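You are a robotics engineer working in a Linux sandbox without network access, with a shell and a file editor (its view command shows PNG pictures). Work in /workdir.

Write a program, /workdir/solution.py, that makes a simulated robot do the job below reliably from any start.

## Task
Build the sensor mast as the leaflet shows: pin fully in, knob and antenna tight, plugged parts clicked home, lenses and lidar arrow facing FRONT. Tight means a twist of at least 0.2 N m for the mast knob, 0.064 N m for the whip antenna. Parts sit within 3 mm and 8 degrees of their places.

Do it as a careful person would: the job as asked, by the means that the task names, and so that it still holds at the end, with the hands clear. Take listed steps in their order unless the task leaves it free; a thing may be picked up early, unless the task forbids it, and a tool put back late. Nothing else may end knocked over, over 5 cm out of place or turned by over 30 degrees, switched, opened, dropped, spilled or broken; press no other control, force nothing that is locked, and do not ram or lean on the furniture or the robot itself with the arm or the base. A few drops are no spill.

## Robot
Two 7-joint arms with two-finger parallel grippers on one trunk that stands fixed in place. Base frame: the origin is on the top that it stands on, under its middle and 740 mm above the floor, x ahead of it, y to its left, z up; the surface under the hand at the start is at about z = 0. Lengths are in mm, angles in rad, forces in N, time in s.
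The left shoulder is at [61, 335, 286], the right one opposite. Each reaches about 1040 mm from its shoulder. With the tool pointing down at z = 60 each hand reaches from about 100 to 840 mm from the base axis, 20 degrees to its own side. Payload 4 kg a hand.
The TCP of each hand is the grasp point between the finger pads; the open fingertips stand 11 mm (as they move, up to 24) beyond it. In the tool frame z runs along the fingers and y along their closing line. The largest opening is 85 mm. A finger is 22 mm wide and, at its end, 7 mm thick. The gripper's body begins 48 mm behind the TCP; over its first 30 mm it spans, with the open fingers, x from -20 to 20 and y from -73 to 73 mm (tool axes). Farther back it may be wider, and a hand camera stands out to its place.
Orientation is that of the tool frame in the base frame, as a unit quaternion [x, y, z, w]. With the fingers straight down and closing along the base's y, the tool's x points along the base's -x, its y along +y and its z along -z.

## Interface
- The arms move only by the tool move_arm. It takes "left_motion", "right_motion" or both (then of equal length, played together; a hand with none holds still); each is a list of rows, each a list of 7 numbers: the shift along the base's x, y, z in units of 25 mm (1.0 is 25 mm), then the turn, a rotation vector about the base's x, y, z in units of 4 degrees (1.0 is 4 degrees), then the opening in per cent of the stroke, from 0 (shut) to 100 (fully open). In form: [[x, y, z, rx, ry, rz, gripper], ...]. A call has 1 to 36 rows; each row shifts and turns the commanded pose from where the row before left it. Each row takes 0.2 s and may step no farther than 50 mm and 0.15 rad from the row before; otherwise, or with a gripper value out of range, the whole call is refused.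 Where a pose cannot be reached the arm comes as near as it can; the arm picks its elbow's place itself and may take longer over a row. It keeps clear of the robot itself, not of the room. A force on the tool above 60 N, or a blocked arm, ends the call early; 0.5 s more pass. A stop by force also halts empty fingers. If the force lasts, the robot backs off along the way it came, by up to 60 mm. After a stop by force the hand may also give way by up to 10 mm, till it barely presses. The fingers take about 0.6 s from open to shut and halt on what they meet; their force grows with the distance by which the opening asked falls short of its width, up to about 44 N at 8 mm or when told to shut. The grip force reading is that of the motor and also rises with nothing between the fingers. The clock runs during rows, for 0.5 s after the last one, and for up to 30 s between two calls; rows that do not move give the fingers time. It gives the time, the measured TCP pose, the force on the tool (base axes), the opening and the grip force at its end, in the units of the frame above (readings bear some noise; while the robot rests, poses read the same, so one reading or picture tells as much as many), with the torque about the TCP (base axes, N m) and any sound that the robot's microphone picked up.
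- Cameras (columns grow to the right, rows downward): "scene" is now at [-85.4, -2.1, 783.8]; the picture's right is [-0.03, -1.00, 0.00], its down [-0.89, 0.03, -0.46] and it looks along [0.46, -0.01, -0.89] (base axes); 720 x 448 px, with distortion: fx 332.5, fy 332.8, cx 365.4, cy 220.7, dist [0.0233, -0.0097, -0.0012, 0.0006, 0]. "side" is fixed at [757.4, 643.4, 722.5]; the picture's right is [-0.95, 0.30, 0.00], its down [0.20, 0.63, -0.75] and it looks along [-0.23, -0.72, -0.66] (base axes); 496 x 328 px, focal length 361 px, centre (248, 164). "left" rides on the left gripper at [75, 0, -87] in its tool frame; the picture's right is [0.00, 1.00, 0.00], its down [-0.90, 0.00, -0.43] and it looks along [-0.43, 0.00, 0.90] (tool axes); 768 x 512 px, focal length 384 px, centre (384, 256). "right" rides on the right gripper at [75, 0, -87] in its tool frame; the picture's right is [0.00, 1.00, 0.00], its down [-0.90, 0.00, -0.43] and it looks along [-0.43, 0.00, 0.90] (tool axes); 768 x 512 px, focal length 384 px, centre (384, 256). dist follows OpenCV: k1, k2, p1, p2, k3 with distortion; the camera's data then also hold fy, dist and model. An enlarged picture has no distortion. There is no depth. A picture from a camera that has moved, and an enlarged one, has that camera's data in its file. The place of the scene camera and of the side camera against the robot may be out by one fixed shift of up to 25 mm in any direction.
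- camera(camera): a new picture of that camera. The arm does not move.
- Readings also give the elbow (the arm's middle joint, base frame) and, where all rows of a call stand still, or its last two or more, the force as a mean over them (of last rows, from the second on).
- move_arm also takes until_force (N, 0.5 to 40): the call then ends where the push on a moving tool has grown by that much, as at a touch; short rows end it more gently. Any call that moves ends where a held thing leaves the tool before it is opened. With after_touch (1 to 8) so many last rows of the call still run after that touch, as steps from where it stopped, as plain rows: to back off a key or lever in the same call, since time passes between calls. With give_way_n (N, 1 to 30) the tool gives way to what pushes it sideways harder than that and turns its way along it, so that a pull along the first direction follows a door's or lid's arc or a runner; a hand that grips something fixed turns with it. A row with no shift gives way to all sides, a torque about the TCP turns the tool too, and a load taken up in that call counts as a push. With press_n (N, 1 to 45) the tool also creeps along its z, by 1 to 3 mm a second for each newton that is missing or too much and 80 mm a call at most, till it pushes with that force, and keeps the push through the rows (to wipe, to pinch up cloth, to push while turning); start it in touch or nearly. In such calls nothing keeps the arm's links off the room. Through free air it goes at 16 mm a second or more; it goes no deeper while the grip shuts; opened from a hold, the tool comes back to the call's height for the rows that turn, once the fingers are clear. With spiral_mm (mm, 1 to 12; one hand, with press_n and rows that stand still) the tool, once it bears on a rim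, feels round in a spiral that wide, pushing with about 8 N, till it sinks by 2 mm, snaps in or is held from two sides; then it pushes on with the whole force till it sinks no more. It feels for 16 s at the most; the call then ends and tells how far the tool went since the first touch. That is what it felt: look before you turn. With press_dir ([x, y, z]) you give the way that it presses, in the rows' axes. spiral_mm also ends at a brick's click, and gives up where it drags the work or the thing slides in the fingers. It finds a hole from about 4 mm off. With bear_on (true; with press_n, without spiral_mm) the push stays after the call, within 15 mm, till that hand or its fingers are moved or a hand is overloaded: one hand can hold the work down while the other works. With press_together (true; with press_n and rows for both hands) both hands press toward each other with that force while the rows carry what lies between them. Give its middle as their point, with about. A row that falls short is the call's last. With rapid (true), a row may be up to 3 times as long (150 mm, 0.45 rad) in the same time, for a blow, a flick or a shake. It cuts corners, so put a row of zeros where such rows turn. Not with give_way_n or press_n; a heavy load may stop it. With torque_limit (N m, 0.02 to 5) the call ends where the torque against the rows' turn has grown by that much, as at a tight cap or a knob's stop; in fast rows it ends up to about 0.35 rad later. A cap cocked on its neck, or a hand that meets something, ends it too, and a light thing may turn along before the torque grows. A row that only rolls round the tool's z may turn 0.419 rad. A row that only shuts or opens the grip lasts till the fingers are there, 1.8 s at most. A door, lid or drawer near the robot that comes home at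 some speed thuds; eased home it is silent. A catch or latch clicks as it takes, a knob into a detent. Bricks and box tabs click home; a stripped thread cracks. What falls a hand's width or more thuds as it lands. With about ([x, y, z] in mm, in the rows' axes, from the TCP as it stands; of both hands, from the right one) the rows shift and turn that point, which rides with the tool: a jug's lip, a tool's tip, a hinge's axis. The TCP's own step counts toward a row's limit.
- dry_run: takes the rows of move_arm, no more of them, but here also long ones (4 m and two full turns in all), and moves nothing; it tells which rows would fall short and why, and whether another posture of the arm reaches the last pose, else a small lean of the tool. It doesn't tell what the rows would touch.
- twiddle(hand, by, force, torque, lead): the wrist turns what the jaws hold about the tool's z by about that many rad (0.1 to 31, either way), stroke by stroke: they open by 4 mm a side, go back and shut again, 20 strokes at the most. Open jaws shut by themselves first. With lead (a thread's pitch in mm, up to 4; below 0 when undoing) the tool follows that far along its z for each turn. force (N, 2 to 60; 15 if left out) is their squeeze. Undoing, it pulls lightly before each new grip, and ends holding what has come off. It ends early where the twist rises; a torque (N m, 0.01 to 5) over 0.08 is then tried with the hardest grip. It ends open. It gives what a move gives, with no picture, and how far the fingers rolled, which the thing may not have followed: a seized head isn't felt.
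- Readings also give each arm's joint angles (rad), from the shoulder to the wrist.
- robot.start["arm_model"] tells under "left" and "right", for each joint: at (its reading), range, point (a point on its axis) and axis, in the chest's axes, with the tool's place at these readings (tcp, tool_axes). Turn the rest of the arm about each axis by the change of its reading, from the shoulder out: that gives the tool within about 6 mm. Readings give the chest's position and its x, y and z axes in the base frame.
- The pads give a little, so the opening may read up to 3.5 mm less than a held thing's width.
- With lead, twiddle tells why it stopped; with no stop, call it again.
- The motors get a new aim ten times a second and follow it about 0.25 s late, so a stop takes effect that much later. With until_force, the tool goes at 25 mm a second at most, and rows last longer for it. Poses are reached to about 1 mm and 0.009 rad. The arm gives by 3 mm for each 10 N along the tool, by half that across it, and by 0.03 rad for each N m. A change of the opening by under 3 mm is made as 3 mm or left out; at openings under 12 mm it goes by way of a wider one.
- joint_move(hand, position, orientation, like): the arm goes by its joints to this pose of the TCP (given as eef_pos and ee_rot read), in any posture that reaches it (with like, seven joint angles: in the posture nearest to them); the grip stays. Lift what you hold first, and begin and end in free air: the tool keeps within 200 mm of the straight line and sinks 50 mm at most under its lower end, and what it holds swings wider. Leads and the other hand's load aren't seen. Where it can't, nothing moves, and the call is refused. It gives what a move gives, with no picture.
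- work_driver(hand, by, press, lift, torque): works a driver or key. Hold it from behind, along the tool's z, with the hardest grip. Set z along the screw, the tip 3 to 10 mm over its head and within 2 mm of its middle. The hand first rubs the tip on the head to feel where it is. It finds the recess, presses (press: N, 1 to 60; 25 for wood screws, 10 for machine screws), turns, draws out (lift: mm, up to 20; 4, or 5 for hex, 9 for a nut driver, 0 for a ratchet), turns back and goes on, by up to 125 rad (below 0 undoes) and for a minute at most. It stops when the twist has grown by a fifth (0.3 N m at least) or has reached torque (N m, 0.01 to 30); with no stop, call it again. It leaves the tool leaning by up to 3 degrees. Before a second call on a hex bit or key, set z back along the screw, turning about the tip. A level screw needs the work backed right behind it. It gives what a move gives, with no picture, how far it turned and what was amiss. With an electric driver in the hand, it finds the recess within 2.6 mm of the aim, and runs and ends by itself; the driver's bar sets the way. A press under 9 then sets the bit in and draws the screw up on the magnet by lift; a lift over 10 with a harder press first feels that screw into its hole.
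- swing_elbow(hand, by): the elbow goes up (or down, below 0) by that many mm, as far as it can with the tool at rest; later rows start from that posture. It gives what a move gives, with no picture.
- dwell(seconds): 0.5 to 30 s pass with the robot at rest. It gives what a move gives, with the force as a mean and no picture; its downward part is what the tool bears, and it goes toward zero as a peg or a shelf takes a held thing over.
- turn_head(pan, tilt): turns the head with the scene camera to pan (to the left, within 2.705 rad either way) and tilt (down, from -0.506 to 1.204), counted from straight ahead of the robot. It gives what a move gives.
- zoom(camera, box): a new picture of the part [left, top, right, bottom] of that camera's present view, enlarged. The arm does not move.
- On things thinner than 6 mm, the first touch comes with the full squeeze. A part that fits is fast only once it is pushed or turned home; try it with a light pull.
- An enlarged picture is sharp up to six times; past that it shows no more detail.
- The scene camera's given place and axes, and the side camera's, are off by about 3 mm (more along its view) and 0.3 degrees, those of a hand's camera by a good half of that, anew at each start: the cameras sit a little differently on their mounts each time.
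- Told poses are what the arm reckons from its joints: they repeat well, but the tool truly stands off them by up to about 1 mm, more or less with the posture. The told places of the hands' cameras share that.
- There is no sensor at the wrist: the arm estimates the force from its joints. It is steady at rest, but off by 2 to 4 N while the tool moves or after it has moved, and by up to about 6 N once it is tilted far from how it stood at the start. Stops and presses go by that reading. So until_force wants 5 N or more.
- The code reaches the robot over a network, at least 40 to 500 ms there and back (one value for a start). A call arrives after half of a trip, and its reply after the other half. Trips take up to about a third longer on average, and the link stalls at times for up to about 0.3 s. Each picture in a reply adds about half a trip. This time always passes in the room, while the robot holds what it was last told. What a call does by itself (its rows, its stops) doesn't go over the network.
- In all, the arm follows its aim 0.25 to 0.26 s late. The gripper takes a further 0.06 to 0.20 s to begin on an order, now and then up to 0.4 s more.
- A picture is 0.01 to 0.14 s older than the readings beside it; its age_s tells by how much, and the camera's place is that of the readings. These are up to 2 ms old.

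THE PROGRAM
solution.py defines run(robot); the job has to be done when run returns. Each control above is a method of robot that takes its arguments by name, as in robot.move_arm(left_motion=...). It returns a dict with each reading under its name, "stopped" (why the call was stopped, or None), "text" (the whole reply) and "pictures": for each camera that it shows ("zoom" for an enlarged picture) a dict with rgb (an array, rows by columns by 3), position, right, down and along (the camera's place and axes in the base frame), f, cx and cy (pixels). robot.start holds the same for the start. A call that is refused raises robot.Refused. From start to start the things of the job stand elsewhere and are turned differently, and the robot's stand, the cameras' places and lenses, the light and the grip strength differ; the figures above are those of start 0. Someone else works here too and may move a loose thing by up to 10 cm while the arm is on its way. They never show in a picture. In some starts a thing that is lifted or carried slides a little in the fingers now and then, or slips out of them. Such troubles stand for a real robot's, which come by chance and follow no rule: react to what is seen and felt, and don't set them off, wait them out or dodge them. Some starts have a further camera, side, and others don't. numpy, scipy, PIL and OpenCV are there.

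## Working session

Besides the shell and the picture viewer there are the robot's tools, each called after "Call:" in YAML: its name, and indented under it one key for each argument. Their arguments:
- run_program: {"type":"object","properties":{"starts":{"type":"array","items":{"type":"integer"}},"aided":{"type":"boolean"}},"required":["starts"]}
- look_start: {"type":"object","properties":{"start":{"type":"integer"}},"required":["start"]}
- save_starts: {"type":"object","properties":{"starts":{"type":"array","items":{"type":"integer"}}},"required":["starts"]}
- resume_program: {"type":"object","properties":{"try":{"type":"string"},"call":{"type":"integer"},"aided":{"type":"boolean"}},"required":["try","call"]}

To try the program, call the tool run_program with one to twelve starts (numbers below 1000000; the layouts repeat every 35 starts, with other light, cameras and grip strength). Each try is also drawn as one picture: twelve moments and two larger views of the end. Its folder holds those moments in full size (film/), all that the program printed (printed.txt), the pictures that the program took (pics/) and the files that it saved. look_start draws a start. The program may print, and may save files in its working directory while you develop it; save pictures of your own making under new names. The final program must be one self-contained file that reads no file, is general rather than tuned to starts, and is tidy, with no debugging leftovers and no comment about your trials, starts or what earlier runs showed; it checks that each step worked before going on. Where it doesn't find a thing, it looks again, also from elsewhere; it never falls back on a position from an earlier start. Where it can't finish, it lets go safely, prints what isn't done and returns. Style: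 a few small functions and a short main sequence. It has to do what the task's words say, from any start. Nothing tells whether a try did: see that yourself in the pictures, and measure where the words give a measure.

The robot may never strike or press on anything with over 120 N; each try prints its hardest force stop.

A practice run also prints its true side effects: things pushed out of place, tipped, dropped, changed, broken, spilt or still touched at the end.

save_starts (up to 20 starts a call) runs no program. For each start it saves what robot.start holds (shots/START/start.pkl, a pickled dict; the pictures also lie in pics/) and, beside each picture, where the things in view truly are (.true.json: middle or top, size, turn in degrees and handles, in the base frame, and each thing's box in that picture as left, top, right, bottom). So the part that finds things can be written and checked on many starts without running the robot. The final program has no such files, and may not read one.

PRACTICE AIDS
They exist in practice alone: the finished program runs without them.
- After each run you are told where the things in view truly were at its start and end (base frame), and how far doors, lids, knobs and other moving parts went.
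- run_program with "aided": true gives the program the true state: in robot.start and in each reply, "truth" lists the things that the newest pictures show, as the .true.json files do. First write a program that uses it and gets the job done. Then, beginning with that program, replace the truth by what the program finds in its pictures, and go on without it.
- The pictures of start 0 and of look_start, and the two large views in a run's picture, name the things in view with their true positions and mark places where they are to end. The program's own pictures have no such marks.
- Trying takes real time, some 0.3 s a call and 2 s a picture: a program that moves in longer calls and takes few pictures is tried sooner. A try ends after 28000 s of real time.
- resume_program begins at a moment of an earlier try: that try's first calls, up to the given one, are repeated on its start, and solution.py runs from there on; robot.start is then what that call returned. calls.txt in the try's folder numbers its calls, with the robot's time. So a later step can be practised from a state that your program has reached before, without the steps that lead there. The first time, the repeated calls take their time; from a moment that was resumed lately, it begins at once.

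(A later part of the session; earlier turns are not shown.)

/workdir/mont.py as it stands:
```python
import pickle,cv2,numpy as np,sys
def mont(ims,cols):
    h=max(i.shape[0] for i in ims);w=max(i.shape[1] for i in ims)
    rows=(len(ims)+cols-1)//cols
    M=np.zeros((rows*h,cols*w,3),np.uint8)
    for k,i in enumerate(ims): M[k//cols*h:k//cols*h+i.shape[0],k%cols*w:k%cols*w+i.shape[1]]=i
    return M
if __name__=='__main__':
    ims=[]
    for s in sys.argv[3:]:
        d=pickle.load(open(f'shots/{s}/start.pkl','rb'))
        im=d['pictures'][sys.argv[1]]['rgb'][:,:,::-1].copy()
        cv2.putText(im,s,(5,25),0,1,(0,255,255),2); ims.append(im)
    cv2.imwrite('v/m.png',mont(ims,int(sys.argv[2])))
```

View /workdir/v/m1.png

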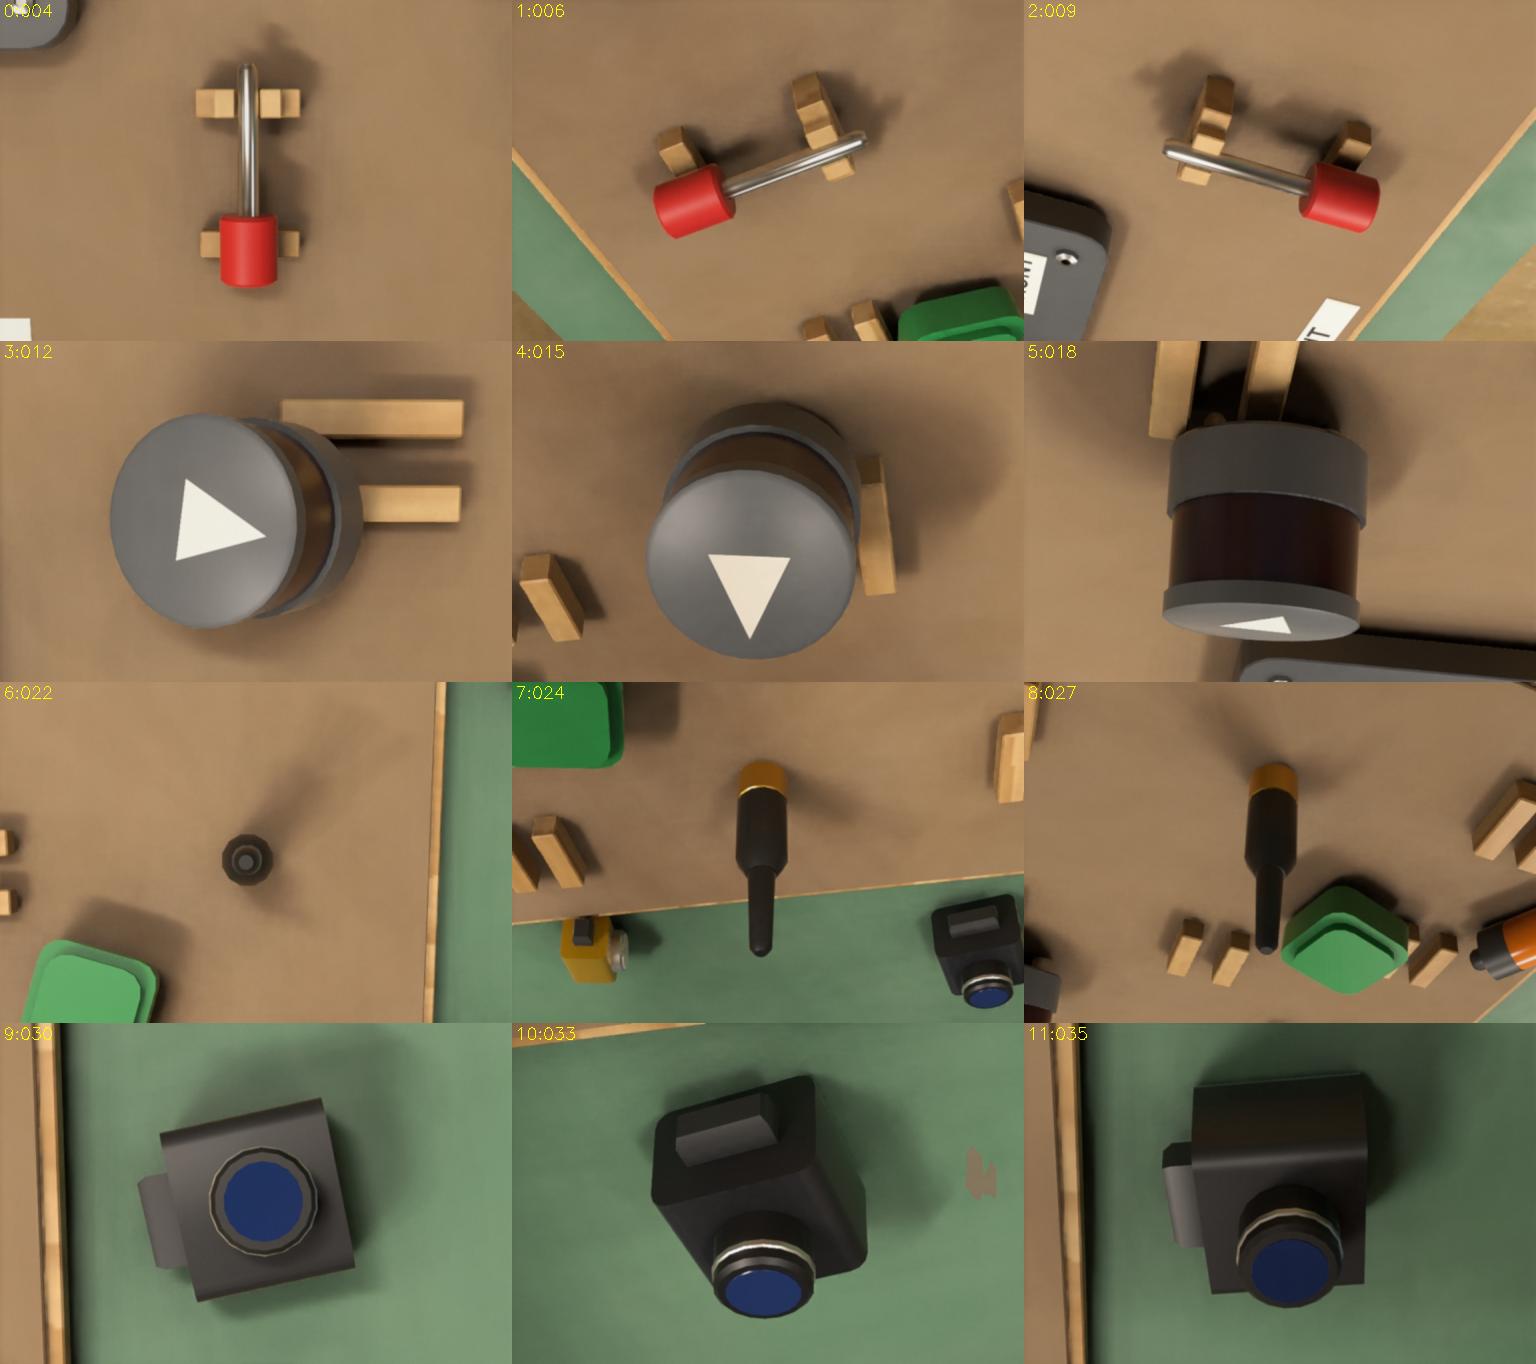

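View /workdir/v/m.png

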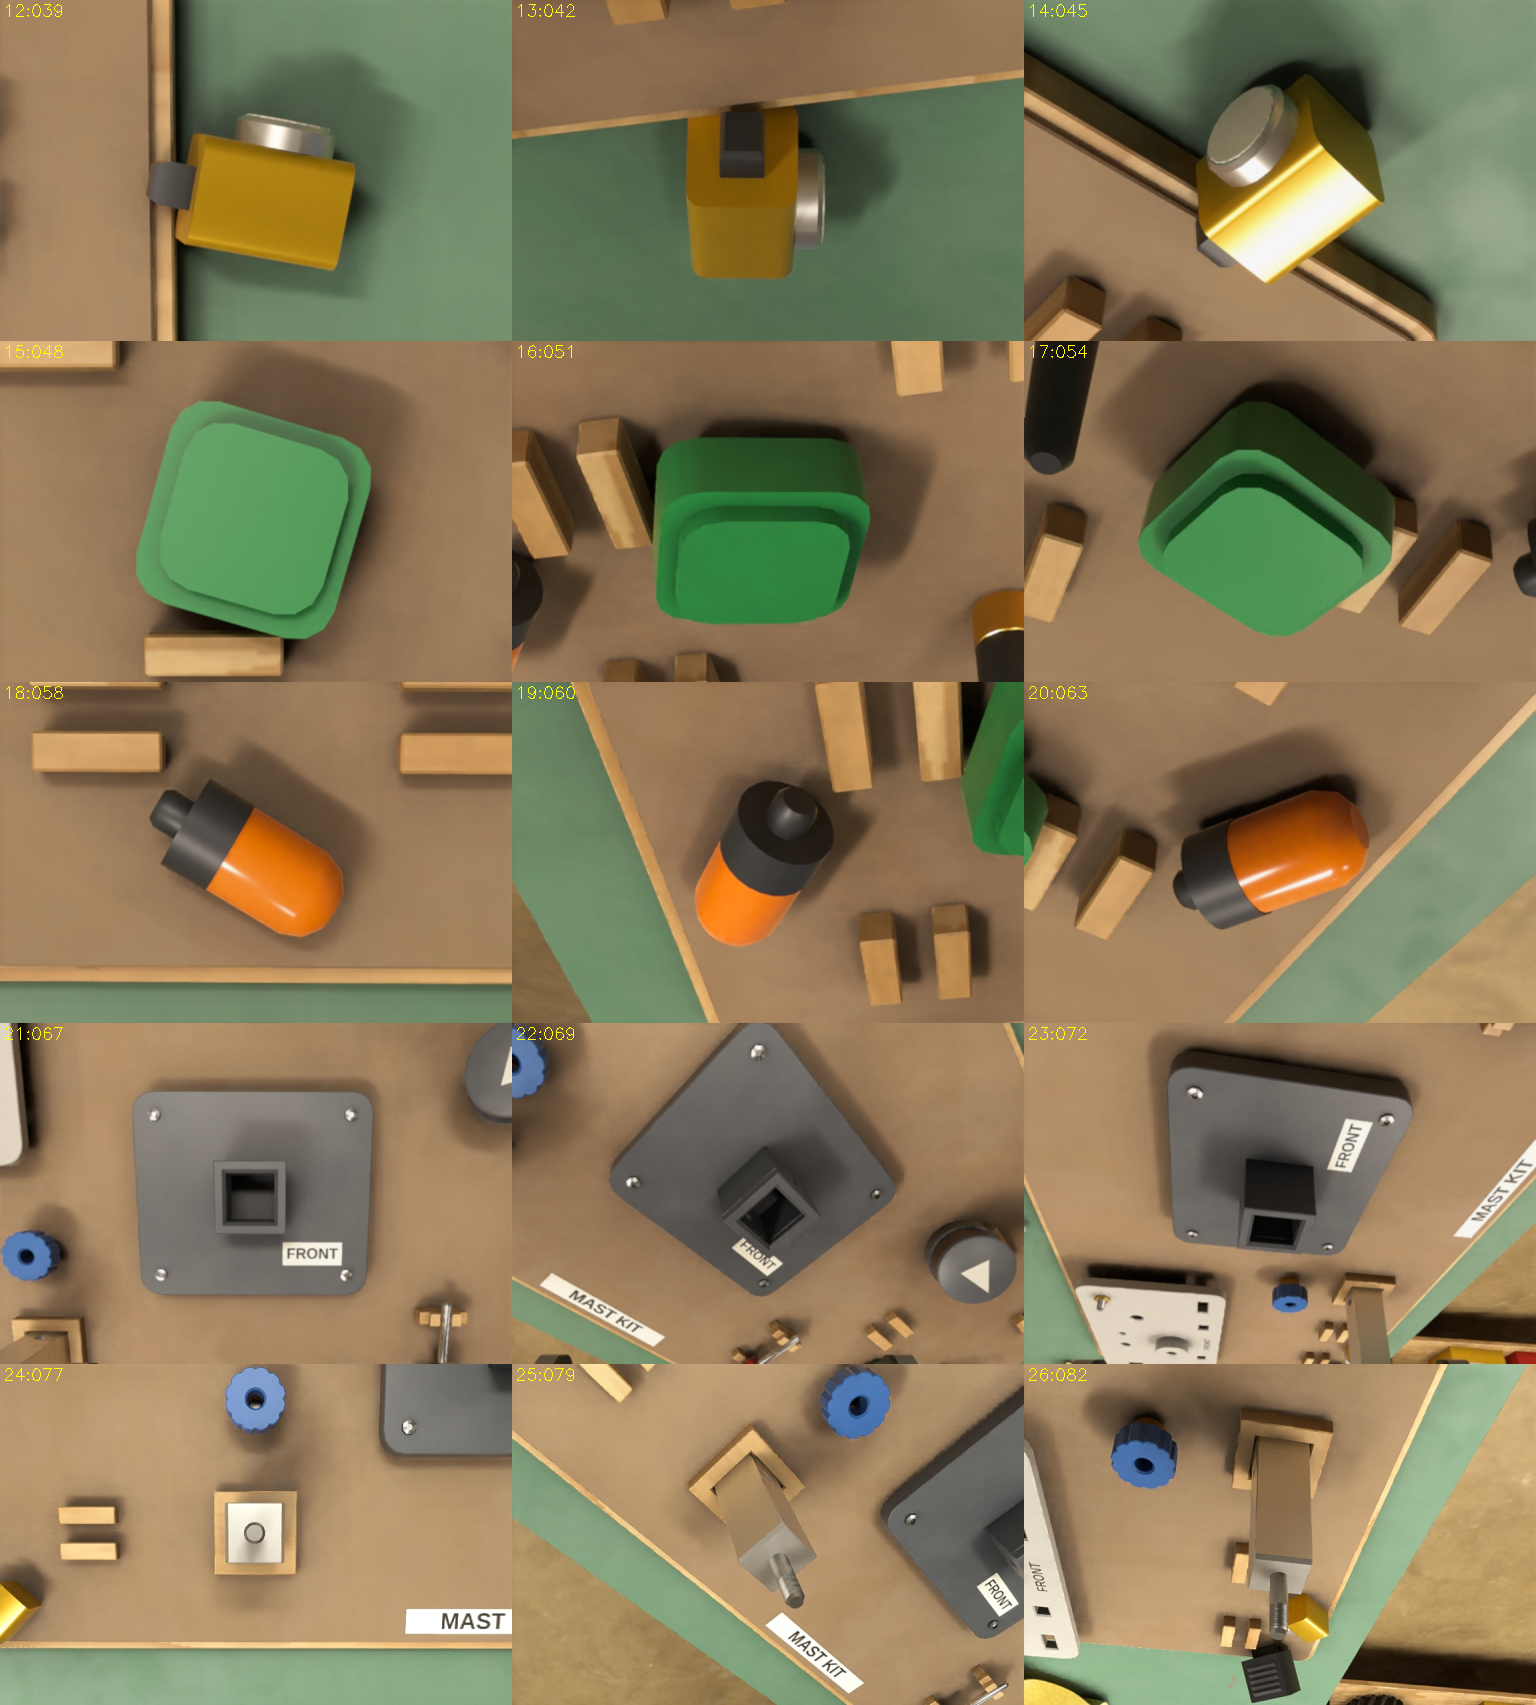

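```bash
cd /workdir; cat > chk.py <<'E'
import pickle,numpy as np,cv2
from scipy.spatial.transform import Rotation as Rot
from mont import mont
np.set_printoptions(precision=2,suppress=True,linewidth=200)
ims=[]
for s in range(35):
    d=pickle.load(open(f'shots/{s}/start.pkl','rb'))
    o=f'{s} '
    for h in('left','right'):
        c=d['pictures'][h]; R=Rot.from_quat(d[h+'_ee_rot']).as_matrix(); p=np.array(d[h+'_eef_pos'])
        o+=f"{p.round().astype(int)} {(R.T@(c['position']-p)).round(1)} {np.degrees(np.arcsin((R.T@c['along'])[:2])).round(1)} f{c['f']} {c['cx']} {c['rgb'].shape[1]} {'D' if 'dist' in c else ''}| "
    if s%2==0: print(o,d['head pan, tilt'],d['pictures']['scene']['f'],d['chest position'][2])
    if s<12: ims.append(cv2.resize(d['pictures']['left']['rgb'][:,:,::-1],(512,341),interpolation=cv2.INTER_AREA))
cv2.imwrite('v/m.png',mont(ims,3))
E
python3 chk.py
```

```text
0 [451  91 291] [ 74.2   0.2 -86.8] [-25.5   0. ] f383.9 384.0 768 | [ 451 -304  268] [ 74.4   0.1 -87.3] [-25.5  -0. ] f383.9 384.0 768 |  [-0.03, 1.098] 332.5 285.6
2 [487 243 258] [ 75.6   0.8 -87. ] [-25.4   0.1] f383.9 384.0 768 | [ 446 -115  266] [ 75.6   0.4 -87.6] [-25.4   0.1] f383.9 384.0 768 |  [-0.044, 1.007] 356.7 285.7
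4 [448 106 321] [ 74.   -0.3 -86.8] [-25.4   0.1] f383.9 384.0 768 | [ 451 -303  339] [ 73.9  -0.2 -87.6] [-25.4   0.1] f383.9 384.0 768 |  [-0.33, 1.028] 319.5 285.7
6 [431 456 304] [ 75.6  -0.8 -86.8] [-25.4   0.1] f383.9 384.0 768 | [375  19 314] [ 75.4  -0.7 -87.5] [-25.4   0.1] f383.9 384.0 768 |  [0.56, 1.052] 364.2 285.8
8 [459 514 349] [ 75.3   0.7 -87.3] [-25.4  -0.1] f383.9 384.0 768 | [372  55 324] [ 75.4   0.3 -87.3] [-25.4  -0. ] f383.9 384.0 768 |  [0.349, 0.993] 356.4 285.8
10 [499 491 303] [ 76.2   0.1 -86.7] [-25.4   0. ] f383.9 384.0 768 | [375  -5 337] [ 75.8   0.4 -87.6] [-25.5  -0. ] f383.9 384.0 768 |  [0.216, 0.993] 345.1 285.9
12 [458  46 364] [ 74.1  -0.2 -86.8] [-25.5   0. ] f383.9 384.0 768 | [ 460 -426  293] [ 74.4  -0.2 -87.7] [-25.5  -0.1] f383.9 384.0 768 |  [-0.332, 0.913] 330.7 285.8
14 [414 200 344] [ 74.9  -0.7 -86.8] [-25.4   0. ] f383.9 384.0 768 | [ 491 -233  271] [ 74.8  -0.7 -87.7] [-25.4  -0. ] f383.9 384.0 768 |  [0.026, 1.037] 344.1 285.8
16 [447 439 338] [ 75.5  -0.7 -87. ] [-25.4   0. ] f383.9 384.0 768 | [376 -18 336] [ 75.5  -0.6 -87.5] [-25.4  -0. ] f383.9 384.0 768 |  [0.175, 0.981] 350.5 285.9
18 [447 605 287] [ 74.1  -0.1 -87.1] [-25.5  -0. ] f383.9 384.0 768 | [376 -17 304] [ 74.4  -0.4 -87.6] [-25.5   0. ] f383.9 384.0 768 |  [0.274, 0.984] 304.5 286.0
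20 [536  87 273] [ 74.1  -0.2 -87.1] [-25.4  -0. ] f383.9 384.0 768 | [ 469 -419  358] [ 74.4   0.1 -87.3] [-25.5  -0.1] f383.9 384.0 768 |  [-0.026, 0.942] 308.3 285.7
22 [428 168 352] [ 74.7  -0.9 -86.9] [-25.4  -0.1] f383.9 384.0 768 | [ 492 -232  258] [ 74.7  -0.9 -87.6] [-25.4  -0.1] f383.9 384.0 768 |  [-0.124, 0.995] 319.0 285.8
24 [420 186 360] [ 74.   -0.7 -86.6] [-25.5   0.1] f383.9 384.0 768 | [ 475 -263  316] [ 74.3  -0.3 -87.4] [-25.4   0.1] f383.9 384.0 768 |  [0.059, 0.937] 292.7 285.7
26 [408 212 294] [ 75.5  -0.8 -86.7] [-25.5   0. ] f383.9 384.0 768 | [ 428 -167  274] [ 75.   -1.  -87.2] [-25.6   0.1] f383.9 384.0 768 |  [-0.161, 0.993] 274.1 285.8
28 [426 173 316] [ 74.5  -0.5 -86.7] [-25.5  -0.1] f383.9 384.0 768 | [ 480 -254  257] [ 74.2  -0.5 -87.6] [-25.5  -0.1] f383.9 384.0 768 |  [0.113, 0.97] 365.1 285.8
30 [386 494 362] [ 74.4  -0.4 -86.9] [-25.5  -0.1] f383.9 384.0 768 | [376   5 362] [ 74.6  -0.6 -87.3] [-25.5  -0.1] f383.9 384.0 768 |  [0.38, 1.012] 337.0 285.7
32 [474 265 256] [ 76.2   0.  -86.9] [-25.4  -0. ] f383.9 384.0 768 | [ 422 -183  268] [ 75.9  -0.4 -87.6] [-25.5   0. ] f383.9 384.0 768 |  [-0.026, 0.932] 337.3 285.9
34 [461 560 334] [ 74.1   0.3 -87. ] [-25.5  -0. ] f383.9 384.0 768 | [376   1 321] [ 74.    0.5 -87.5] [-25.5  -0. ] f383.9 384.0 768 |  [0.253, 0.983] 275.5 285.8
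```

View /workdir/v/m.png

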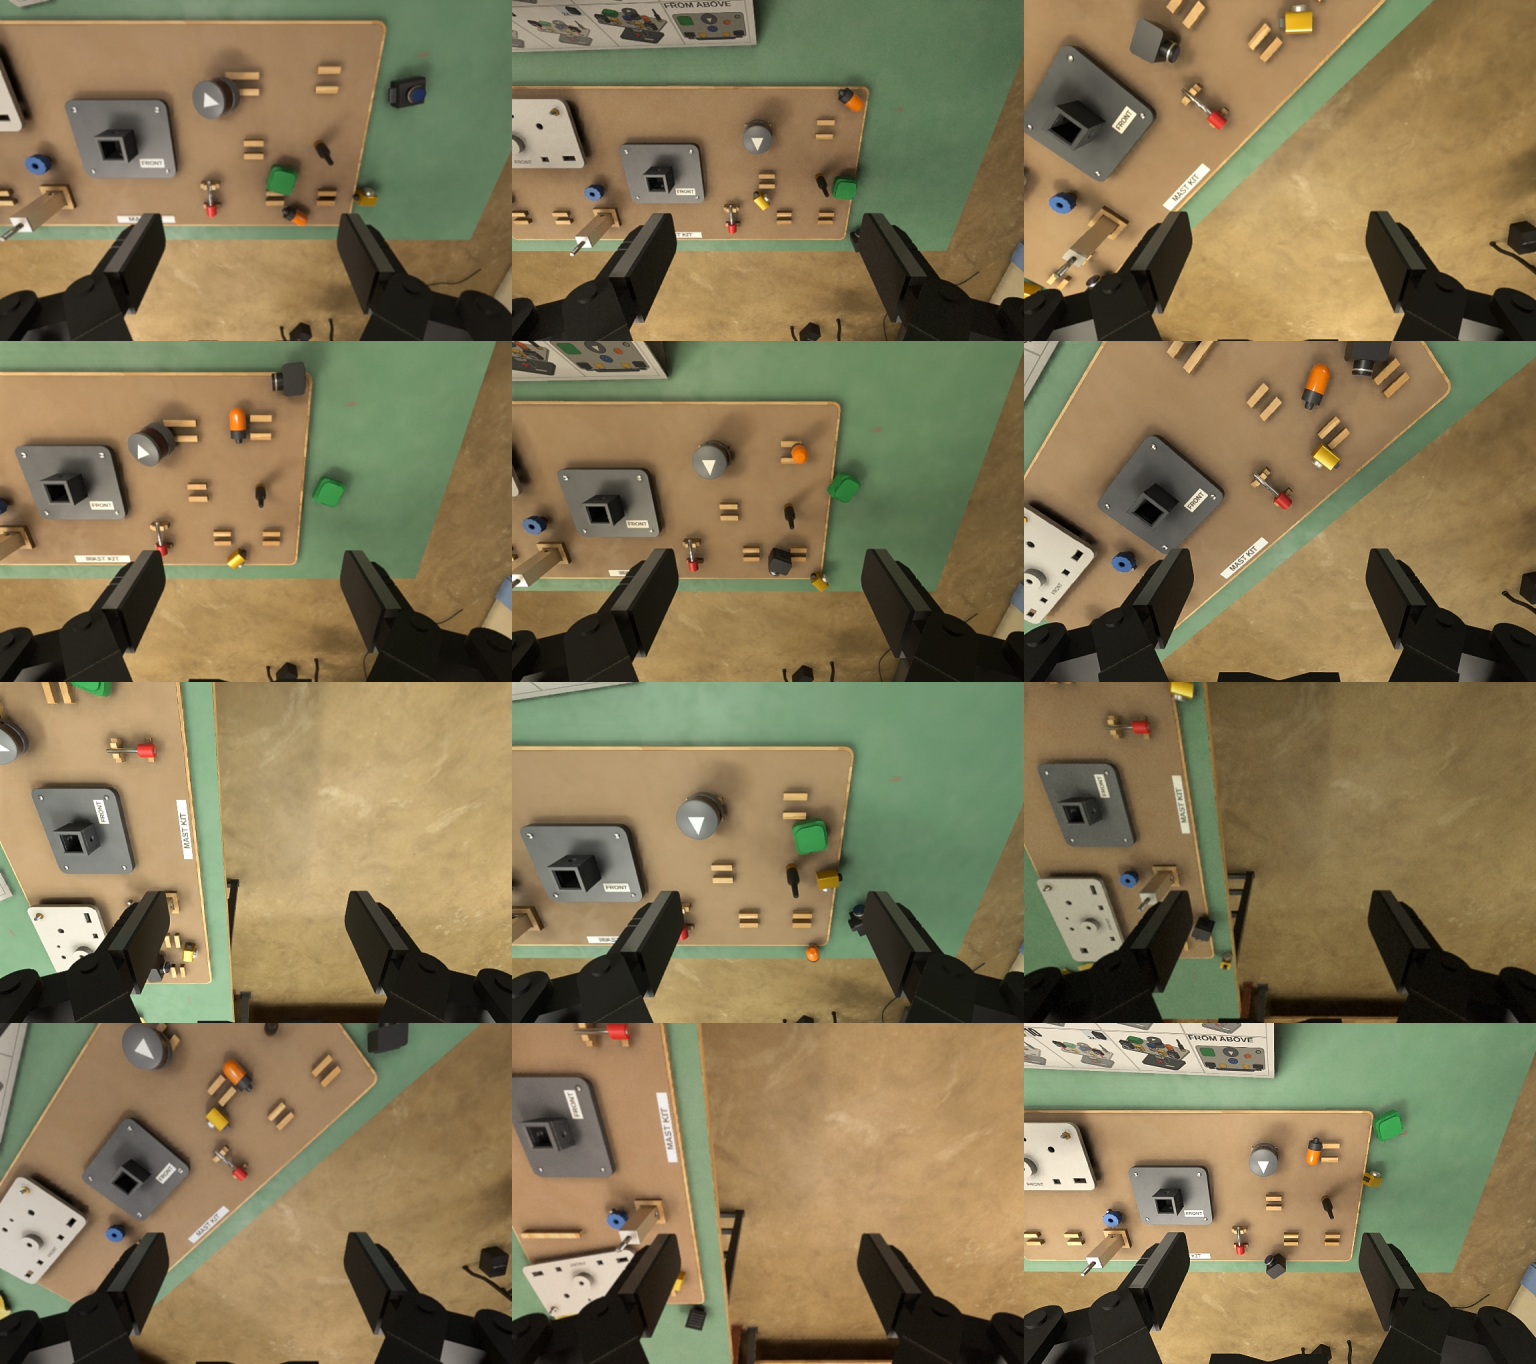

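```bash
cd /workdir; mkdir -p src; cat > src/a_geom.py <<'E'
"""Builds the sensor mast: finds each part with the hand cameras, plans a grip and fits it."""
import itertools

import cv2
import numpy as np
from scipy.spatial import ConvexHull
from scipy.spatial.transform import Rotation

# ------------------------------------------------------------------ poses (4 x 4, mm)

X, Y, Z = np.eye(3)
DEG = np.pi / 180


def pose(rotation=np.eye(3), position=(0, 0, 0)):
    out = np.zeros(np.broadcast_shapes(np.shape(rotation)[:-2], np.shape(position)[:-1]) + (4, 4))
    out[..., :3, :3], out[..., :3, 3], out[..., 3, 3] = rotation, position, 1
    return out


def shift(vector):
    return pose(position=vector)


def turn(axis, degrees):
    return pose(Rotation.from_rotvec(np.multiply.outer(np.multiply(degrees, DEG), axis)).as_matrix())


def inverse(a):
    return np.linalg.inv(a)


def carry(a, points):
    return points @ np.swapaxes(a[..., :3, :3], -1, -2) + a[..., None, :3, 3]


def place(a):
    return a[..., :3, 3]


def length(vectors):
    return np.sqrt(np.sum(np.square(vectors), axis=-1))


def unit(vectors):
    return vectors / np.maximum(length(vectors), 1e-9)[..., None]


def gap(a, b):
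    """The shift and the turn, in base axes, that lead from pose a to pose b."""
    spin = b[..., :3, :3] @ np.swapaxes(a[..., :3, :3], -1, -2)
    spin = Rotation.from_matrix(spin.reshape(-1, 3, 3)).as_rotvec().reshape(spin.shape[:-1])
    return np.concatenate([place(b) - place(a), spin], axis=-1)


def nudge(a, step):
    """Pose a after a shift and a turn about its own origin, both in base axes."""
    step = np.asarray(step, float)
    return pose(Rotation.from_rotvec(step[..., 3:]).as_matrix() @ a[..., :3, :3], place(a) + step[..., :3])


E
cat > src/d_chain.py <<'E'
# ------------------------------------------------------------------ arm kinematics

class Chain:
    """Forward and inverse kinematics of one arm, for many postures at once."""

    SWIVELS = np.array([0, -0.35, 0.35, -0.75, 0.75])

    def __init__(self, model, chest):
        self.low, self.high = np.transpose(model["range"])
        self.points = carry(chest, np.array(model["point"]))
        self.axes = unit(np.array(model["axis"]) @ chest[:3, :3].T)
        self.tool = chest @ pose(Rotation.from_matrix(np.transpose(model["tool_axes"])).as_matrix(), model["tcp"])
        self.tool, self.points, self.axes = (a[0] for a in self.forward(-np.array([model["at"]])))
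        self.signs = np.sign(self.axes.sum(axis=1))

    def forward(self, angles):
        """Tool poses, joint places and joint axes."""
        at = np.tile(np.eye(4), (len(angles), 1, 1))
        points, axes = [], []
        for point, axis, angle in zip(self.points, self.axes, angles.T):
            points.append(at[:, :3, :3] @ point + place(at))
            axes.append(at[:, :3, :3] @ axis)
            spin = Rotation.from_rotvec(np.outer(angle, axis)).as_matrix()
            at = at @ pose(spin, point - spin @ point)
        return at @ self.tool, np.stack(points, 1), np.stack(axes, 1)

    def solve(self, targets, angles, rounds=8):
        """The postures nearest to the given ones, and which of them reach their targets."""
        scale = np.array([1, 1, 1, 300, 300, 300.0])
        for _ in range(rounds):
            tool, points, axes = self.forward(angles)
            miss = gap(tool, targets) * scale
            jac = np.concatenate([np.cross(axes, place(tool)[:, None] - points), axes], axis=2) * scale
            step = jac @ np.linalg.solve(np.swapaxes(jac, 1, 2) @ jac + 60 * np.eye(6), miss[..., None])
            angles = angles + np.clip(step[..., 0], -0.3, 0.3)
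        return angles, (length(miss) < 1) & (self.slack(angles) > 0.06)

    def slack(self, angles):
        return np.minimum(angles - self.low, self.high - angles).min(axis=-1)

    def postures(self, targets):
        """Elbow-up postures for the targets, and the number of the target that each reaches."""
        shoulder, elbow, wrist = self.points[[1, 3, 5], 2]
        upper, fore = elbow - shoulder, wrist - elbow
        which, swivel, flip = (a.ravel() for a in np.meshgrid(range(len(targets)), self.SWIVELS, [0, 1]))
        goal = targets[which]
        reach = place(goal) - goal[:, :3, 2] * (self.tool[2, 3] - wrist) - [*self.points[0, :2], shoulder]
        span = np.clip(length(reach), 200, upper + fore - 2)
        bend = np.arccos((span ** 2 - upper ** 2 - fore ** 2) / (2 * upper * fore))
        lean = np.arccos(unit(reach)[:, 2]) - np.arcsin(fore * np.sin(bend) / span)
        arm = (Rotation.from_rotvec(unit(reach) * swivel[:, None])
               * Rotation.from_euler("ZY", np.c_[np.arctan2(reach[:, 1], reach[:, 0]), lean]))
        hand = ((arm * Rotation.from_rotvec(np.outer(bend, Y))).inv()
                * Rotation.from_matrix(goal[:, :3, :3] @ self.tool[:3, :3].T))
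        first, last = arm.as_euler("ZYZ"), hand.as_euler("ZYZ")
        for three, other in ((first, np.abs(first[:, 2]) > 2), (last, flip == 1)):
            three[other] = three[other] * [1, -1, 1] - np.pi * np.sign(three[other]) * [1, 0, 1]
        angles, good = self.solve(goal, np.c_[first, bend, last] * self.signs)
        return angles[good], which[good]

    def strain(self, angles):
        """How awkward postures are: near a joint's end, stretched, straight in the wrist, low in the elbow."""
        elbow = self.forward(angles)[1][:, 3, 2]
        return (4 * np.maximum(0, 0.45 - self.slack(angles)) + 2 * np.maximum(0, 0.75 - angles[:, 3])
                + 3 * np.maximum(0, 0.4 - np.abs(angles[:, 5])) + np.maximum(0, 620 - elbow) / 300)


E
cat > dev_basic.py <<'E'
import pickle,time
DOWN=turn(Y,180)
CAM=pose(np.array([[0,1,0],[-0.9032,0,-0.4292],[-0.4292,0,0.9032]]).T,[75,0,-87])
class H:
    def __init__(s,robot,name,st):
        s.r=robot;s.n=name;s.st=st;s.g=100
        s.c=Chain(robot.start['arm_model'][name],pose(np.transpose(robot.start['chest axes']),robot.start['chest position']))
    @property
    def T(s): return pose(Rotation.from_quat(s.st[s.n+'_ee_rot']).as_matrix(),s.st[s.n+'_eef_pos'])
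    @property
    def q(s): return np.array(s.st[s.n+'_joint angles'])
    def go(s,Ts):
        Ts=np.reshape(Ts,(-1,4,4))
        q,w=s.c.postures(Ts)
        if not len(q): print('no posture'); return False
        k=np.argmin(s.c.strain(q)+0.1*length(q-s.q)); T=Ts[w[k]]
        t=time.time()
        try:
            o=s.r.joint_move(hand=s.n,position=place(T).tolist(),orientation=Rotation.from_matrix(T[:3,:3]).as_quat().tolist(),like=q[k].tolist())
        except s.r.Refused as e:
            print('REFUSED',e); return False
        t0=s.st['time']; s.st.update(o)
        print('go',s.n,'dq',(s.q-q[k]).round(2),'err',gap(T,s.T).round(3),'fk',gap(s.c.forward(s.q[None])[0][0],s.T)[:3].round(1),o['stopped'],'dt',round(o['time']-t0,1),round(time.time()-t,1),o[s.n+'_ft_force'])
        return True
    def line(s,d,g=None,step=15,hold=0,**k):
        if g is not None: s.g=g
        d=np.r_[d,np.zeros(6-len(d))]; n=int(max(1,np.ceil(length(d[:3])/step),np.ceil(length(d[3:])/.12)))
        row=np.r_[d[:3]/25,d[3:]/DEG/4]/n
        T0=s.T
        o=s.r.move_arm(**{s.n+'_motion':[[*row.tolist(),s.g]]*n+[[0]*6+[s.g]]*hold},**k); s.st.update(o)
        print('line',d.round(2),'err',(gap(T0,s.T)-d).round(3),o['stopped'],o[s.n+'_grip_width'],o[s.n+'_finger_force'],o[s.n+'_ft_force'])
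        return o
    def shot(s,c,size,tag):
        u=carry(inverse(s.T@CAM),np.array([c],float))[0]; r=min(250,size/2/u[2]*384); x,y=u[:2]/u[2]*384+[384,256]
        x=np.clip(x,1.5*r,768-1.5*r);y=np.clip(y,r,512-r)
        pic=s.r.zoom(camera=s.n,box=[x-1.5*r,y-r,x+1.5*r,y+r])['pictures']['zoom']
        OUT.append((tag,s.n,{k:v for k,v in s.st.items() if k!='pictures'},pic)); pickle.dump(OUT,open('views.pkl','wb'))
OUT=[]
def looks(c,d,dist):
    # tool poses whose camera sees c along direction d
    d=unit(np.array(d,float)); v=unit(np.array([-0.35,0,0.94]))
    R0=Rotation.align_vectors([d],[v])[0].as_matrix()
    R=Rotation.from_rotvec(np.outer(np.arange(0,360,15)*DEG,d)).as_matrix()@R0
    T=pose(R,np.array(c)-d*dist-R@place(CAM))
    return T[T[:,2,3]>135]
E
cat src/a_geom.py src/d_chain.py dev_basic.py > solution.py; cat >> solution.py <<'E'
def run(robot):
    np.set_printoptions(suppress=True,linewidth=250)
    st=dict(robot.start); L=H(robot,'left',st); R=H(robot,'right',st)
    def down(p,yaws): return np.array([shift(p)@turn(Z,y)@DOWN for y in yaws])
    park={'left':down([430,480,340],[0]),'right':down([430,-560,340],[0])}
    L.go(park['left'])
    for tag,c,size,ds in (('deck',[467,-388,30],170,[(0,0,-1),(0,.7,-1),(0,-.7,-1),(-.6,0,-1)]),('foot',[545,-150,36],150,[(0,0,-1),(0,.9,-1),(-.8,0.3,-1)]),('mast',[645,-285,60],130,[(0,1,-1),(-.5,.5,-1)]),
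                          ('board',[550,-370,11],330,[(0,0,-1)])):
        for d in ds:
            if R.go(looks(c,d,420 if tag=='board' else 300)): R.shot(c,size,tag)
    R.go(park['right'])
    for c,size,d in (([550,70,11],330,(0,0,-1)),([610,60,11],170,(0,-.8,-1)),([480,80,11],170,(0,-.8,-1)),([640,-30,20],80,(0,-1,-1))):
        if L.go(looks(c,d,420 if size>200 else 300)): L.shot(c,size,'board')
    L.go(park['left'])
    # gripper
    S=np.array([560,-120,330.])
    R.go(down(S,[90])); L.go(looks(S+[0,0,80],(0,-1,0),420))
    for g in (100,60,35,0):
        R.line([0,0,0],g); L.shot(S+[0,0,80],230,'grip')
    R.go(down(S,[0])); L.shot(S+[0,0,80],230,'grip'); L.shot(S+[0,0,180],450,'grip')
    R.go(down(S,[-90])); L.shot(S+[0,0,100],280,'grip')
    R.line([0,0,0],100)
    for A,B,items in ((R,L,[('deck',[467,-388,58],[0,180],60,90),('mast',[645,-285,92],[0,180],60,130),('knob',[580,-285,46],[0,180],60,50)]),
                      (L,R,[('lidar',[465,25,62],[0,180],80,80),('receiver',[583,203,45],[36,216],70,60),('antenna',[555,140,55],[0,180],45,90),('pin',[661,-30,47],[0,180],40,70)])):
        sg=1 if A is R else -1
        S=np.array([560,-120*sg,330.])
        A.go(park[A.n]); B.go(park[B.n])
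        for tag,p,yaws,g,size in items:
            p=np.array(p,float)
            if not A.go(down(p+[0,0,110],yaws)): continue
            T0=A.T
            A.line([0,0,0],g); A.line([0,0,-110]); A.line([0,0,0],0); A.line([0,0,110])
            B.go(looks(S-[0,0,30],(0,-sg,0.0),330 if tag=='deck' else 270))
            for T in (down(S,[0,180]),down(S,[90,-90]),shift(S-[0,0,20])@turn(X,50*sg)@down([0,0,0],[30,210]),shift(S-[0,0,30])@turn(X,88*sg)@down([0,0,0],[0,180])):
                if A.go(T): B.shot(place(A.T@shift([0,0,{'mast':30,'antenna':15,'pin':20}.get(tag,28)])),size*(1.8 if tag=='deck' else 1),tag+'_held')
            A.go(T0); A.line([0,0,-109.5]); A.line([0,0,0],g); A.line([0,0,110])
        A.go(park[A.n])
E
```

```text
(no output)
```

Call:
run_program:
  starts: [20]
  aided: true

```text
start 20: the program ran to its end; ended at 435 s after 179 calls; force stops 0; side effects: none; picture: runs/005_start20/film.png
truly, at the start (base frame, mm): square mast middle [645.0, -285.0, 66.0], turned 90.0 degrees; lock pin middle [641.0, -30.0, 28.0], turned 90.0 degrees; sensor deck middle [467.0, -388.0, 30.0], turned 90.0 degrees; mast lidar middle [465.0, 25.0, 38.0], turned 90.0 degrees; mast knob middle [580.0, -285.0, 23.0], turned 90.0 degrees; whip antenna middle [555.0, 140.0, 47.0], turned 90.0 degrees; mast camera middle [585.0, -402.0, 32.0], turned 90.0 degrees; mast camera middle [448.0, 236.0, 21.0], turned -110.0 degrees; head lamp middle [641.0, -495.0, 22.0], turned 159.0 degrees; head lamp middle [683.0, 50.0, 22.0], turned -165.0 degrees; position receiver middle [583.0, 203.0, 24.0], turned 36.0 degrees; status beacon middle [603.0, 107.0, 22.0], turned -127.0 degrees; mast foot middle [545.0, -150.0, 36.0], turned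 90.0 degrees; mast kit board middle [550.0, -150.0, 15.0], turned 90.0 degrees; mast leaflet middle [260.0, -253.0, 133.0], turned 94.0 degrees; duster middle [406.0, -639.0, 17.0], its own corners [[378.0, -672.0, 1.0], [343.0, -549.0, 4.0], [372.0, -549.0, 1.0], [511.0, -683.0, 2.0]], 33% lying open
truly, at the end (base frame, mm): square mast middle [586.0, -14.0, 24.0], turned 84.0 degrees; lock pin middle [672.0, -30.0, 22.0], turned -69.0 degrees; sensor deck middle [467.0, -388.0, 30.0], turned 90.0 degrees; mast lidar middle [465.0, 25.0, 38.0], turned 90.0 degrees; mast knob middle [526.0, -114.0, 39.0], turned -129.0 degrees; whip antenna middle [556.0, 140.0, 47.0], turned 74.0 degrees; mast camera middle [585.0, -402.0, 32.0], turned 90.0 degrees; mast camera middle [448.0, 236.0, 21.0], turned -110.0 degrees; head lamp middle [641.0, -495.0, 22.0], turned 157.0 degrees; head lamp middle [683.0, 50.0, 22.0], turned -166.0 degrees; position receiver middle [589.0, 181.0, 25.0], turned 31.0 degrees; status beacon middle [601.0, 109.0, 22.0], turned 148.0 degrees; mast foot middle [545.0, -150.0, 36.0], turned 90.0 degrees; mast kit board middle [550.0, -150.0, 15.0], turned 90.0 degrees; mast leaflet middle [260.0, -253.0, 133.0], turned 94.0 degrees
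.8] None dt 4.6 5.0 [-0.4, -3.4, 2.0]
go left dq [ 0.    0.    0.01  0.   -0.01 -0.    0.01] err [ 0.     0.5   -0.2   -0.002  0.002 -0.002] fk [-0.5 -0.3  0.4] None dt 5.5 6.0 [0.5, -2.2, 1.3]
line [   0.     0.  -109.5    0.     0.     0. ] err [ 0.2   -0.6    0.4   -0.002 -0.002  0.   ] None 16.3 37.6 [0.6, -2.4, 1.5]
line [0. 0. 0. 0. 0. 0.] err [0.    0.1   0.    0.    0.002 0.   ] None 38.4 0.0 [0.5, -2.3, 1.0]
line [  0.   0. 110.   0.   0.   0.] err [-0.4    0.2    0.9    0.    -0.002  0.   ] None 38.4 0.1 [1.5, -1.9, 0.8]
go left dq [-0.01  0.   -0.06 -0.01  0.05 -0.   -0.01] err [ 0.1   -0.4   -0.6    0.    -0.     0.004] fk [-0.7 -0.9  0.1] None dt 3.5 2.1 [-0.1, 0.2, 0.6]
line [0. 0. 0. 0. 0. 0.] err [0.1 0.2 0.1 0.  0.  0. ] None 34.1 0.1 [-0.1, 0.4, 0.6]
line [   0.    0. -110.    0.    0.    0.] err [-0.1  0.  29.6  0.   0.   0. ] None 34.3 0.1 [0.9, -1.6, 1.7]
line [0. 0. 0. 0. 0. 0.] err [ 0.   0.  -0.1  0.   0.   0. ] None 0.0 28.7 [0.9, -1.6, 2.1]
line [  0.   0. 110.   0.   0.   0.] err [-0.3   -0.3    0.5   -0.002 -0.    -0.   ] None 0.0 28.6 [-1.3, -1.9, -0.1]
go right dq [-0.01 -0.   -0.02  0.    0.01 -0.02 -0.  ] err [-0.043  0.498 -0.472 -0.002 -0.002 -0.002] fk [-0.1 -0.2  0.4] None dt 0.9 0.6 [2.3, -0.5, 0.3]
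go left dq [ 0. -0.  0.  0.  0. -0.  0.] err [-0.3    0.4    0.8   -0.    -0.002  0.   ] fk [ 0.3 -0.4  0.2] None dt 2.9 2.1 [1.1, -0.6, -0.9]
go left dq [-0.01 -0.   -0.03  0.    0.02 -0.01 -0.01] err [ 0.1    0.1   -0.2    0.001 -0.004  0.003] fk [ 0.1 -0.1  0.1] None dt 5.7 4.0 [-0.3, -1.0, -0.2]
go left dq [-0.01  0.   -0.01 -0.    0.01 -0.   -0.  ] err [ 0.1    0.2   -0.2    0.002  0.001 -0.002] fk [ 0.4 -0.1  0.3] None dt 4.9 3.4 [0.4, -1.6, 1.2]
go left dq [ 0. -0. -0.  0. -0. -0. -0.] err [ 0.    -0.6    0.    -0.001  0.006  0.003] fk [0.6 0.4 0.3] None dt 4.0 2.7 [1.5, -3.1, 2.5]
go left dq [-0.01 -0.01 -0.09 -0.    0.08 -0.01 -0.02] err [ 0.1    0.    -1.    -0.     0.002  0.002] fk [0.4 0.5 0.3] None dt 4.9 3.6 [0.9, -1.0, -1.0]
line [   0.     0.  -109.5    0.     0.     0. ] err [-0.2   -0.3   34.4   -0.002 -0.     0.   ] None 0.0 28.8 [0.1, -1.2, -0.3]
line [0. 0. 0. 0. 0. 0.] err [ 0.   0.  -0.4  0.   0.   0. ] None 34.1 0.1 [0.0, -1.2, -0.2]
line [  0.   0. 110.   0.   0.   0.] err [-0.2   -0.1    1.1    0.    -0.002  0.   ] None 34.1 0.0 [1.1, -1.4, 1.0]
go left dq [ 0.   -0.01 -0.    0.    0.   -0.   -0.  ] err [-0.4    0.     0.4    0.    -0.004  0.   ] fk [ 0.4 -0.4  0.2] None dt 5.9 3.8 [0.2, 0.5, -0.9]
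```

```bash
cd /workdir; cat runs/005*/printed.txt | tr -s ' ' | cut -c1-190 | sed -n '1,8p;18,44p'; grep -c . runs/005*/printed.txt; grep -i 'refus\|no post' runs/005*/printed.txt
```

```text
go left dq [-0. -0.01 -0.02 -0. 0.01 -0. -0.01] err [-0.2 0.4 -0.1 0. 0.004 -0.004] fk [-0.1 0.1 0. ] None dt 14.3 8.3 [2.3, -1.8, 0.5]
go right dq [ 0.01 0. 0.01 -0. -0. 0. 0. ] err [ 0.066 0.566 -0.098 -0.003 -0. -0.001] fk [-0.2 0.2 -0.3] None dt 2.3 1.7 [1.5, 1.3, -0.6]
go right dq [ 0.02 0. 0.03 -0. -0.02 0.01 0.01] err [ 0.129 -0.106 -0.364 0.003 0.002 -0.001] fk [ 0.1 -0.4 0.2] None dt 3.4 2.0 [1.9, 0.2, -0.2]
go right dq [ 0.01 -0. 0.01 0. -0.01 -0. 0.01] err [-0.116 0.301 0.41 0. 0.001 -0. ] fk [ 0.7 -0. 0.6] None dt 4.2 2.6 [1.7, 1.7, -2.1]
go right dq [-0.01 0. -0.02 -0. 0.01 0. -0.01] err [-0.185 -0.164 -0.385 -0.001 0.003 0.002] fk [-0.2 0.5 0.2] None dt 5.4 3.1 [0.8, 1.3, -0.4]
go right dq [ 0. 0. 0. -0. 0. 0.01 -0. ] err [-0.072 0.3 0.402 -0.004 0.002 -0.001] fk [-0. -0.1 0.7] None dt 3.3 2.1 [3.7, -0.8, -0.9]
go right dq [ 0.01 0. 0.02 -0. -0. 0.01 0. ] err [ 0.247 -0.196 -0.387 -0.003 0.002 0.002] fk [-0.2 -0.1 0. ] None dt 3.4 2.1 [1.4, 1.5, -1.8]
go right dq [ 0. -0. 0.01 -0. -0.01 0. -0. ] err [-0.016 0.391 -0.279 0.001 0.003 -0.004] fk [ 0.1 -1.3 -0.8] None dt 3.8 2.6 [0.4, -0.2, -0.6]
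go right dq [ 0.01 0. 0. -0.01 -0. 0. 0. ] err [ 0.4 0.5 -0.2 -0.001 0.001 0. ] fk [ 0. -0.9 0.2] None dt 3.4 2.6 [0.5, -0.9, -1.4]
go left dq [ 0.02 -0.01 0.03 -0. -0.02 0.02 0.01] err [-0.027 0.002 -0.05 -0. 0.004 -0.002] fk [-0. 0.2 -0.4] None dt 4.7 3.1 [-0.6, -1.6, 1.1]
line [0. 0. 0. 0. 0. 0.] err [0. 0.1 0.1 0. 0. 0. ] None 85.2 0.0 [0.6, -1.1, -1.3]
line [0. 0. 0. 0. 0. 0.] err [ 0. -0.1 -0.1 0. 0. 0. ] None 51.1 0.1 [0.6, -1.1, -1.3]
line [0. 0. 0. 0. 0. 0.] err [0. 0. 0. 0. 0. 0.] None 30.0 0.1 [0.5, -1.2, -1.3]
line [0. 0. 0. 0. 0. 0.] err [ 0. 0. -0.1 0. 0. 0. ] None 0.0 29.2 [0.6, -1.0, -1.3]
go right dq [-0. 0. -0. -0.01 0. 0. -0. ] err [ 0.5 0.2 0.1 0. 0.002 -0.004] fk [ 0. -0.4 0.3] None dt 14.1 11.3 [1.0, 1.0, -1.9]
go right dq [-0.02 -0. -0.05 0. 0.03 -0. -0.01] err [-0.2 -0.1 0.3 -0.003 -0.003 0.003] fk [-0.7 0.5 -0.3] None dt 5.4 4.2 [1.8, 0.3, -0.8]
line [0. 0. 0. 0. 0. 0.] err [ 0. -0.1 -0.2 0. 0. 0. ] None 85.2 0.0 [1.8, 0.0, -0.8]
go right dq [ 0.01 0. 0.01 0. -0. -0. 0.01] err [ 0.1 0.5 -0.3 -0.002 0. 0.006] fk [ 0.1 -0.4 0.6] None dt 11.0 8.1 [3.6, 0.1, -2.0]
go left dq [-0.02 -0. -0.03 -0. 0.01 0. -0.01] err [-0.2 0.1 0. -0.004 0.004 -0.004] fk [-0.2 0.1 -0. ] None dt 4.7 3.4 [2.0, 0.8, -0.6]
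go right dq [-0. -0. -0.01 0. 0.01 -0. -0.01] err [-0.2 0.5 -0.4 -0.004 0. 0.004] fk [-0.3 -0.3 -0.2] None dt 2.4 1.8 [0.8, -1.2, -1.6]
line [0. 0. 0. 0. 0. 0.] err [ 0. -0.3 0.1 0. -0. -0.002] None 51.1 0.2 [0.7, -1.1, -1.4]
line [ 0. 0. -110. 0. 0. 0.] err [ 0.4 0. -0.3 -0. 0.002 -0. ] None 51.1 0.0 [2.2, 0.8, -0.7]
line [0. 0. 0. 0. 0. 0.] err [-0.2 0.3 0. 0. -0.002 0. ] None 31.2 37.2 [3.0, 1.5, -0.6]
line [ 0. 0. 110. 0. 0. 0.] err [0. 0. 1.2 0. 0. 0. ] None 31.2 38.1 [2.5, 1.8, -6.6]
go left dq [-0.01 0. -0.01 -0. 0.01 -0. -0.01] err [ 0.457 0.702 0.228 0.002 0.003 -0.001] fk [0.2 0.2 0.5] None dt 4.7 5.2 [0.8, -3.1, 0.6]
go right dq [ 0. -0. 0.01 -0. -0.01 0. 0.01] err [ 0.2 -0.2 0.1 0.002 -0. 0.002] fk [ 0.2 0.2 -0.3] None dt 7.2 7.8 [1.5, -0.1, -3.9]
go right dq [-0.01 0. -0.02 -0. 0.01 0. -0.01] err [-0.2 0.2 -0.3 0. 0.003 -0. ] fk [ 0.5 -0.6 0.1] None dt 5.7 5.4 [1.5, 1.0, -2.2]
go right dq [-0.03 0. -0.05 -0. 0.02 -0.02 -0.01] err [-0.2 -0.2 0.5 -0.003 -0. 0.001] fk [-0.4 0. 0.8] None dt 3.7 4.1 [1.6, 1.4, -2.0]
go right dq [-0. 0.01 -0.01 -0.01 0.01 -0. -0.01] err [0.3 0. 0.2 0.001 0.001 0.004] fk [-0.2 0.4 0.6] None dt 2.3 2.4 [1.0, -1.1, -4.6]
go right dq [ 0.01 -0.01 0.02 -0. -0.01 -0.01 0.01] err [-0.5 0.5 -0.6 -0.002 0.002 -0.004] fk [-0.5 0.7 -0. ] None dt 9.1 10.0 [2.3, 2.6, -3.0]
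line [ 0. 0. -109.5 0. 0. 0. ] err [ 0.6 -0.8 0.3 0. 0. 0. ] None 31.2 37.7 [1.4, 1.1, -1.3]
line [0. 0. 0. 0. 0. 0.] err [0. 0.1 0.1 0. 0. 0. ] None 51.6 0.1 [1.4, 1.0, 0.6]
line [ 0. 0. 110. 0. 0. 0.] err [0. 0.6 0.8 0. 0. 0. ] None 51.6 0.0 [0.7, 2.8, -2.4]
go right dq [-0.01 0. -0.01 -0. 0. 0. -0. ] err [ 0.2 0. -0.4 0.004 0.002 -0.002] fk [ 0.1 -0.2 0.6] None dt 8.5 5.4 [2.0, 0.0, -1.0]
line [0. 0. 0. 0. 0. 0.] err [ 0. -0.1 0.1 0. -0. 0.002] None 51.6 0.1 [2.0, 0.0, -0.9]
130
REFUSED it found no way there; nothing moved
REFUSED it found no way there; nothing moved
```

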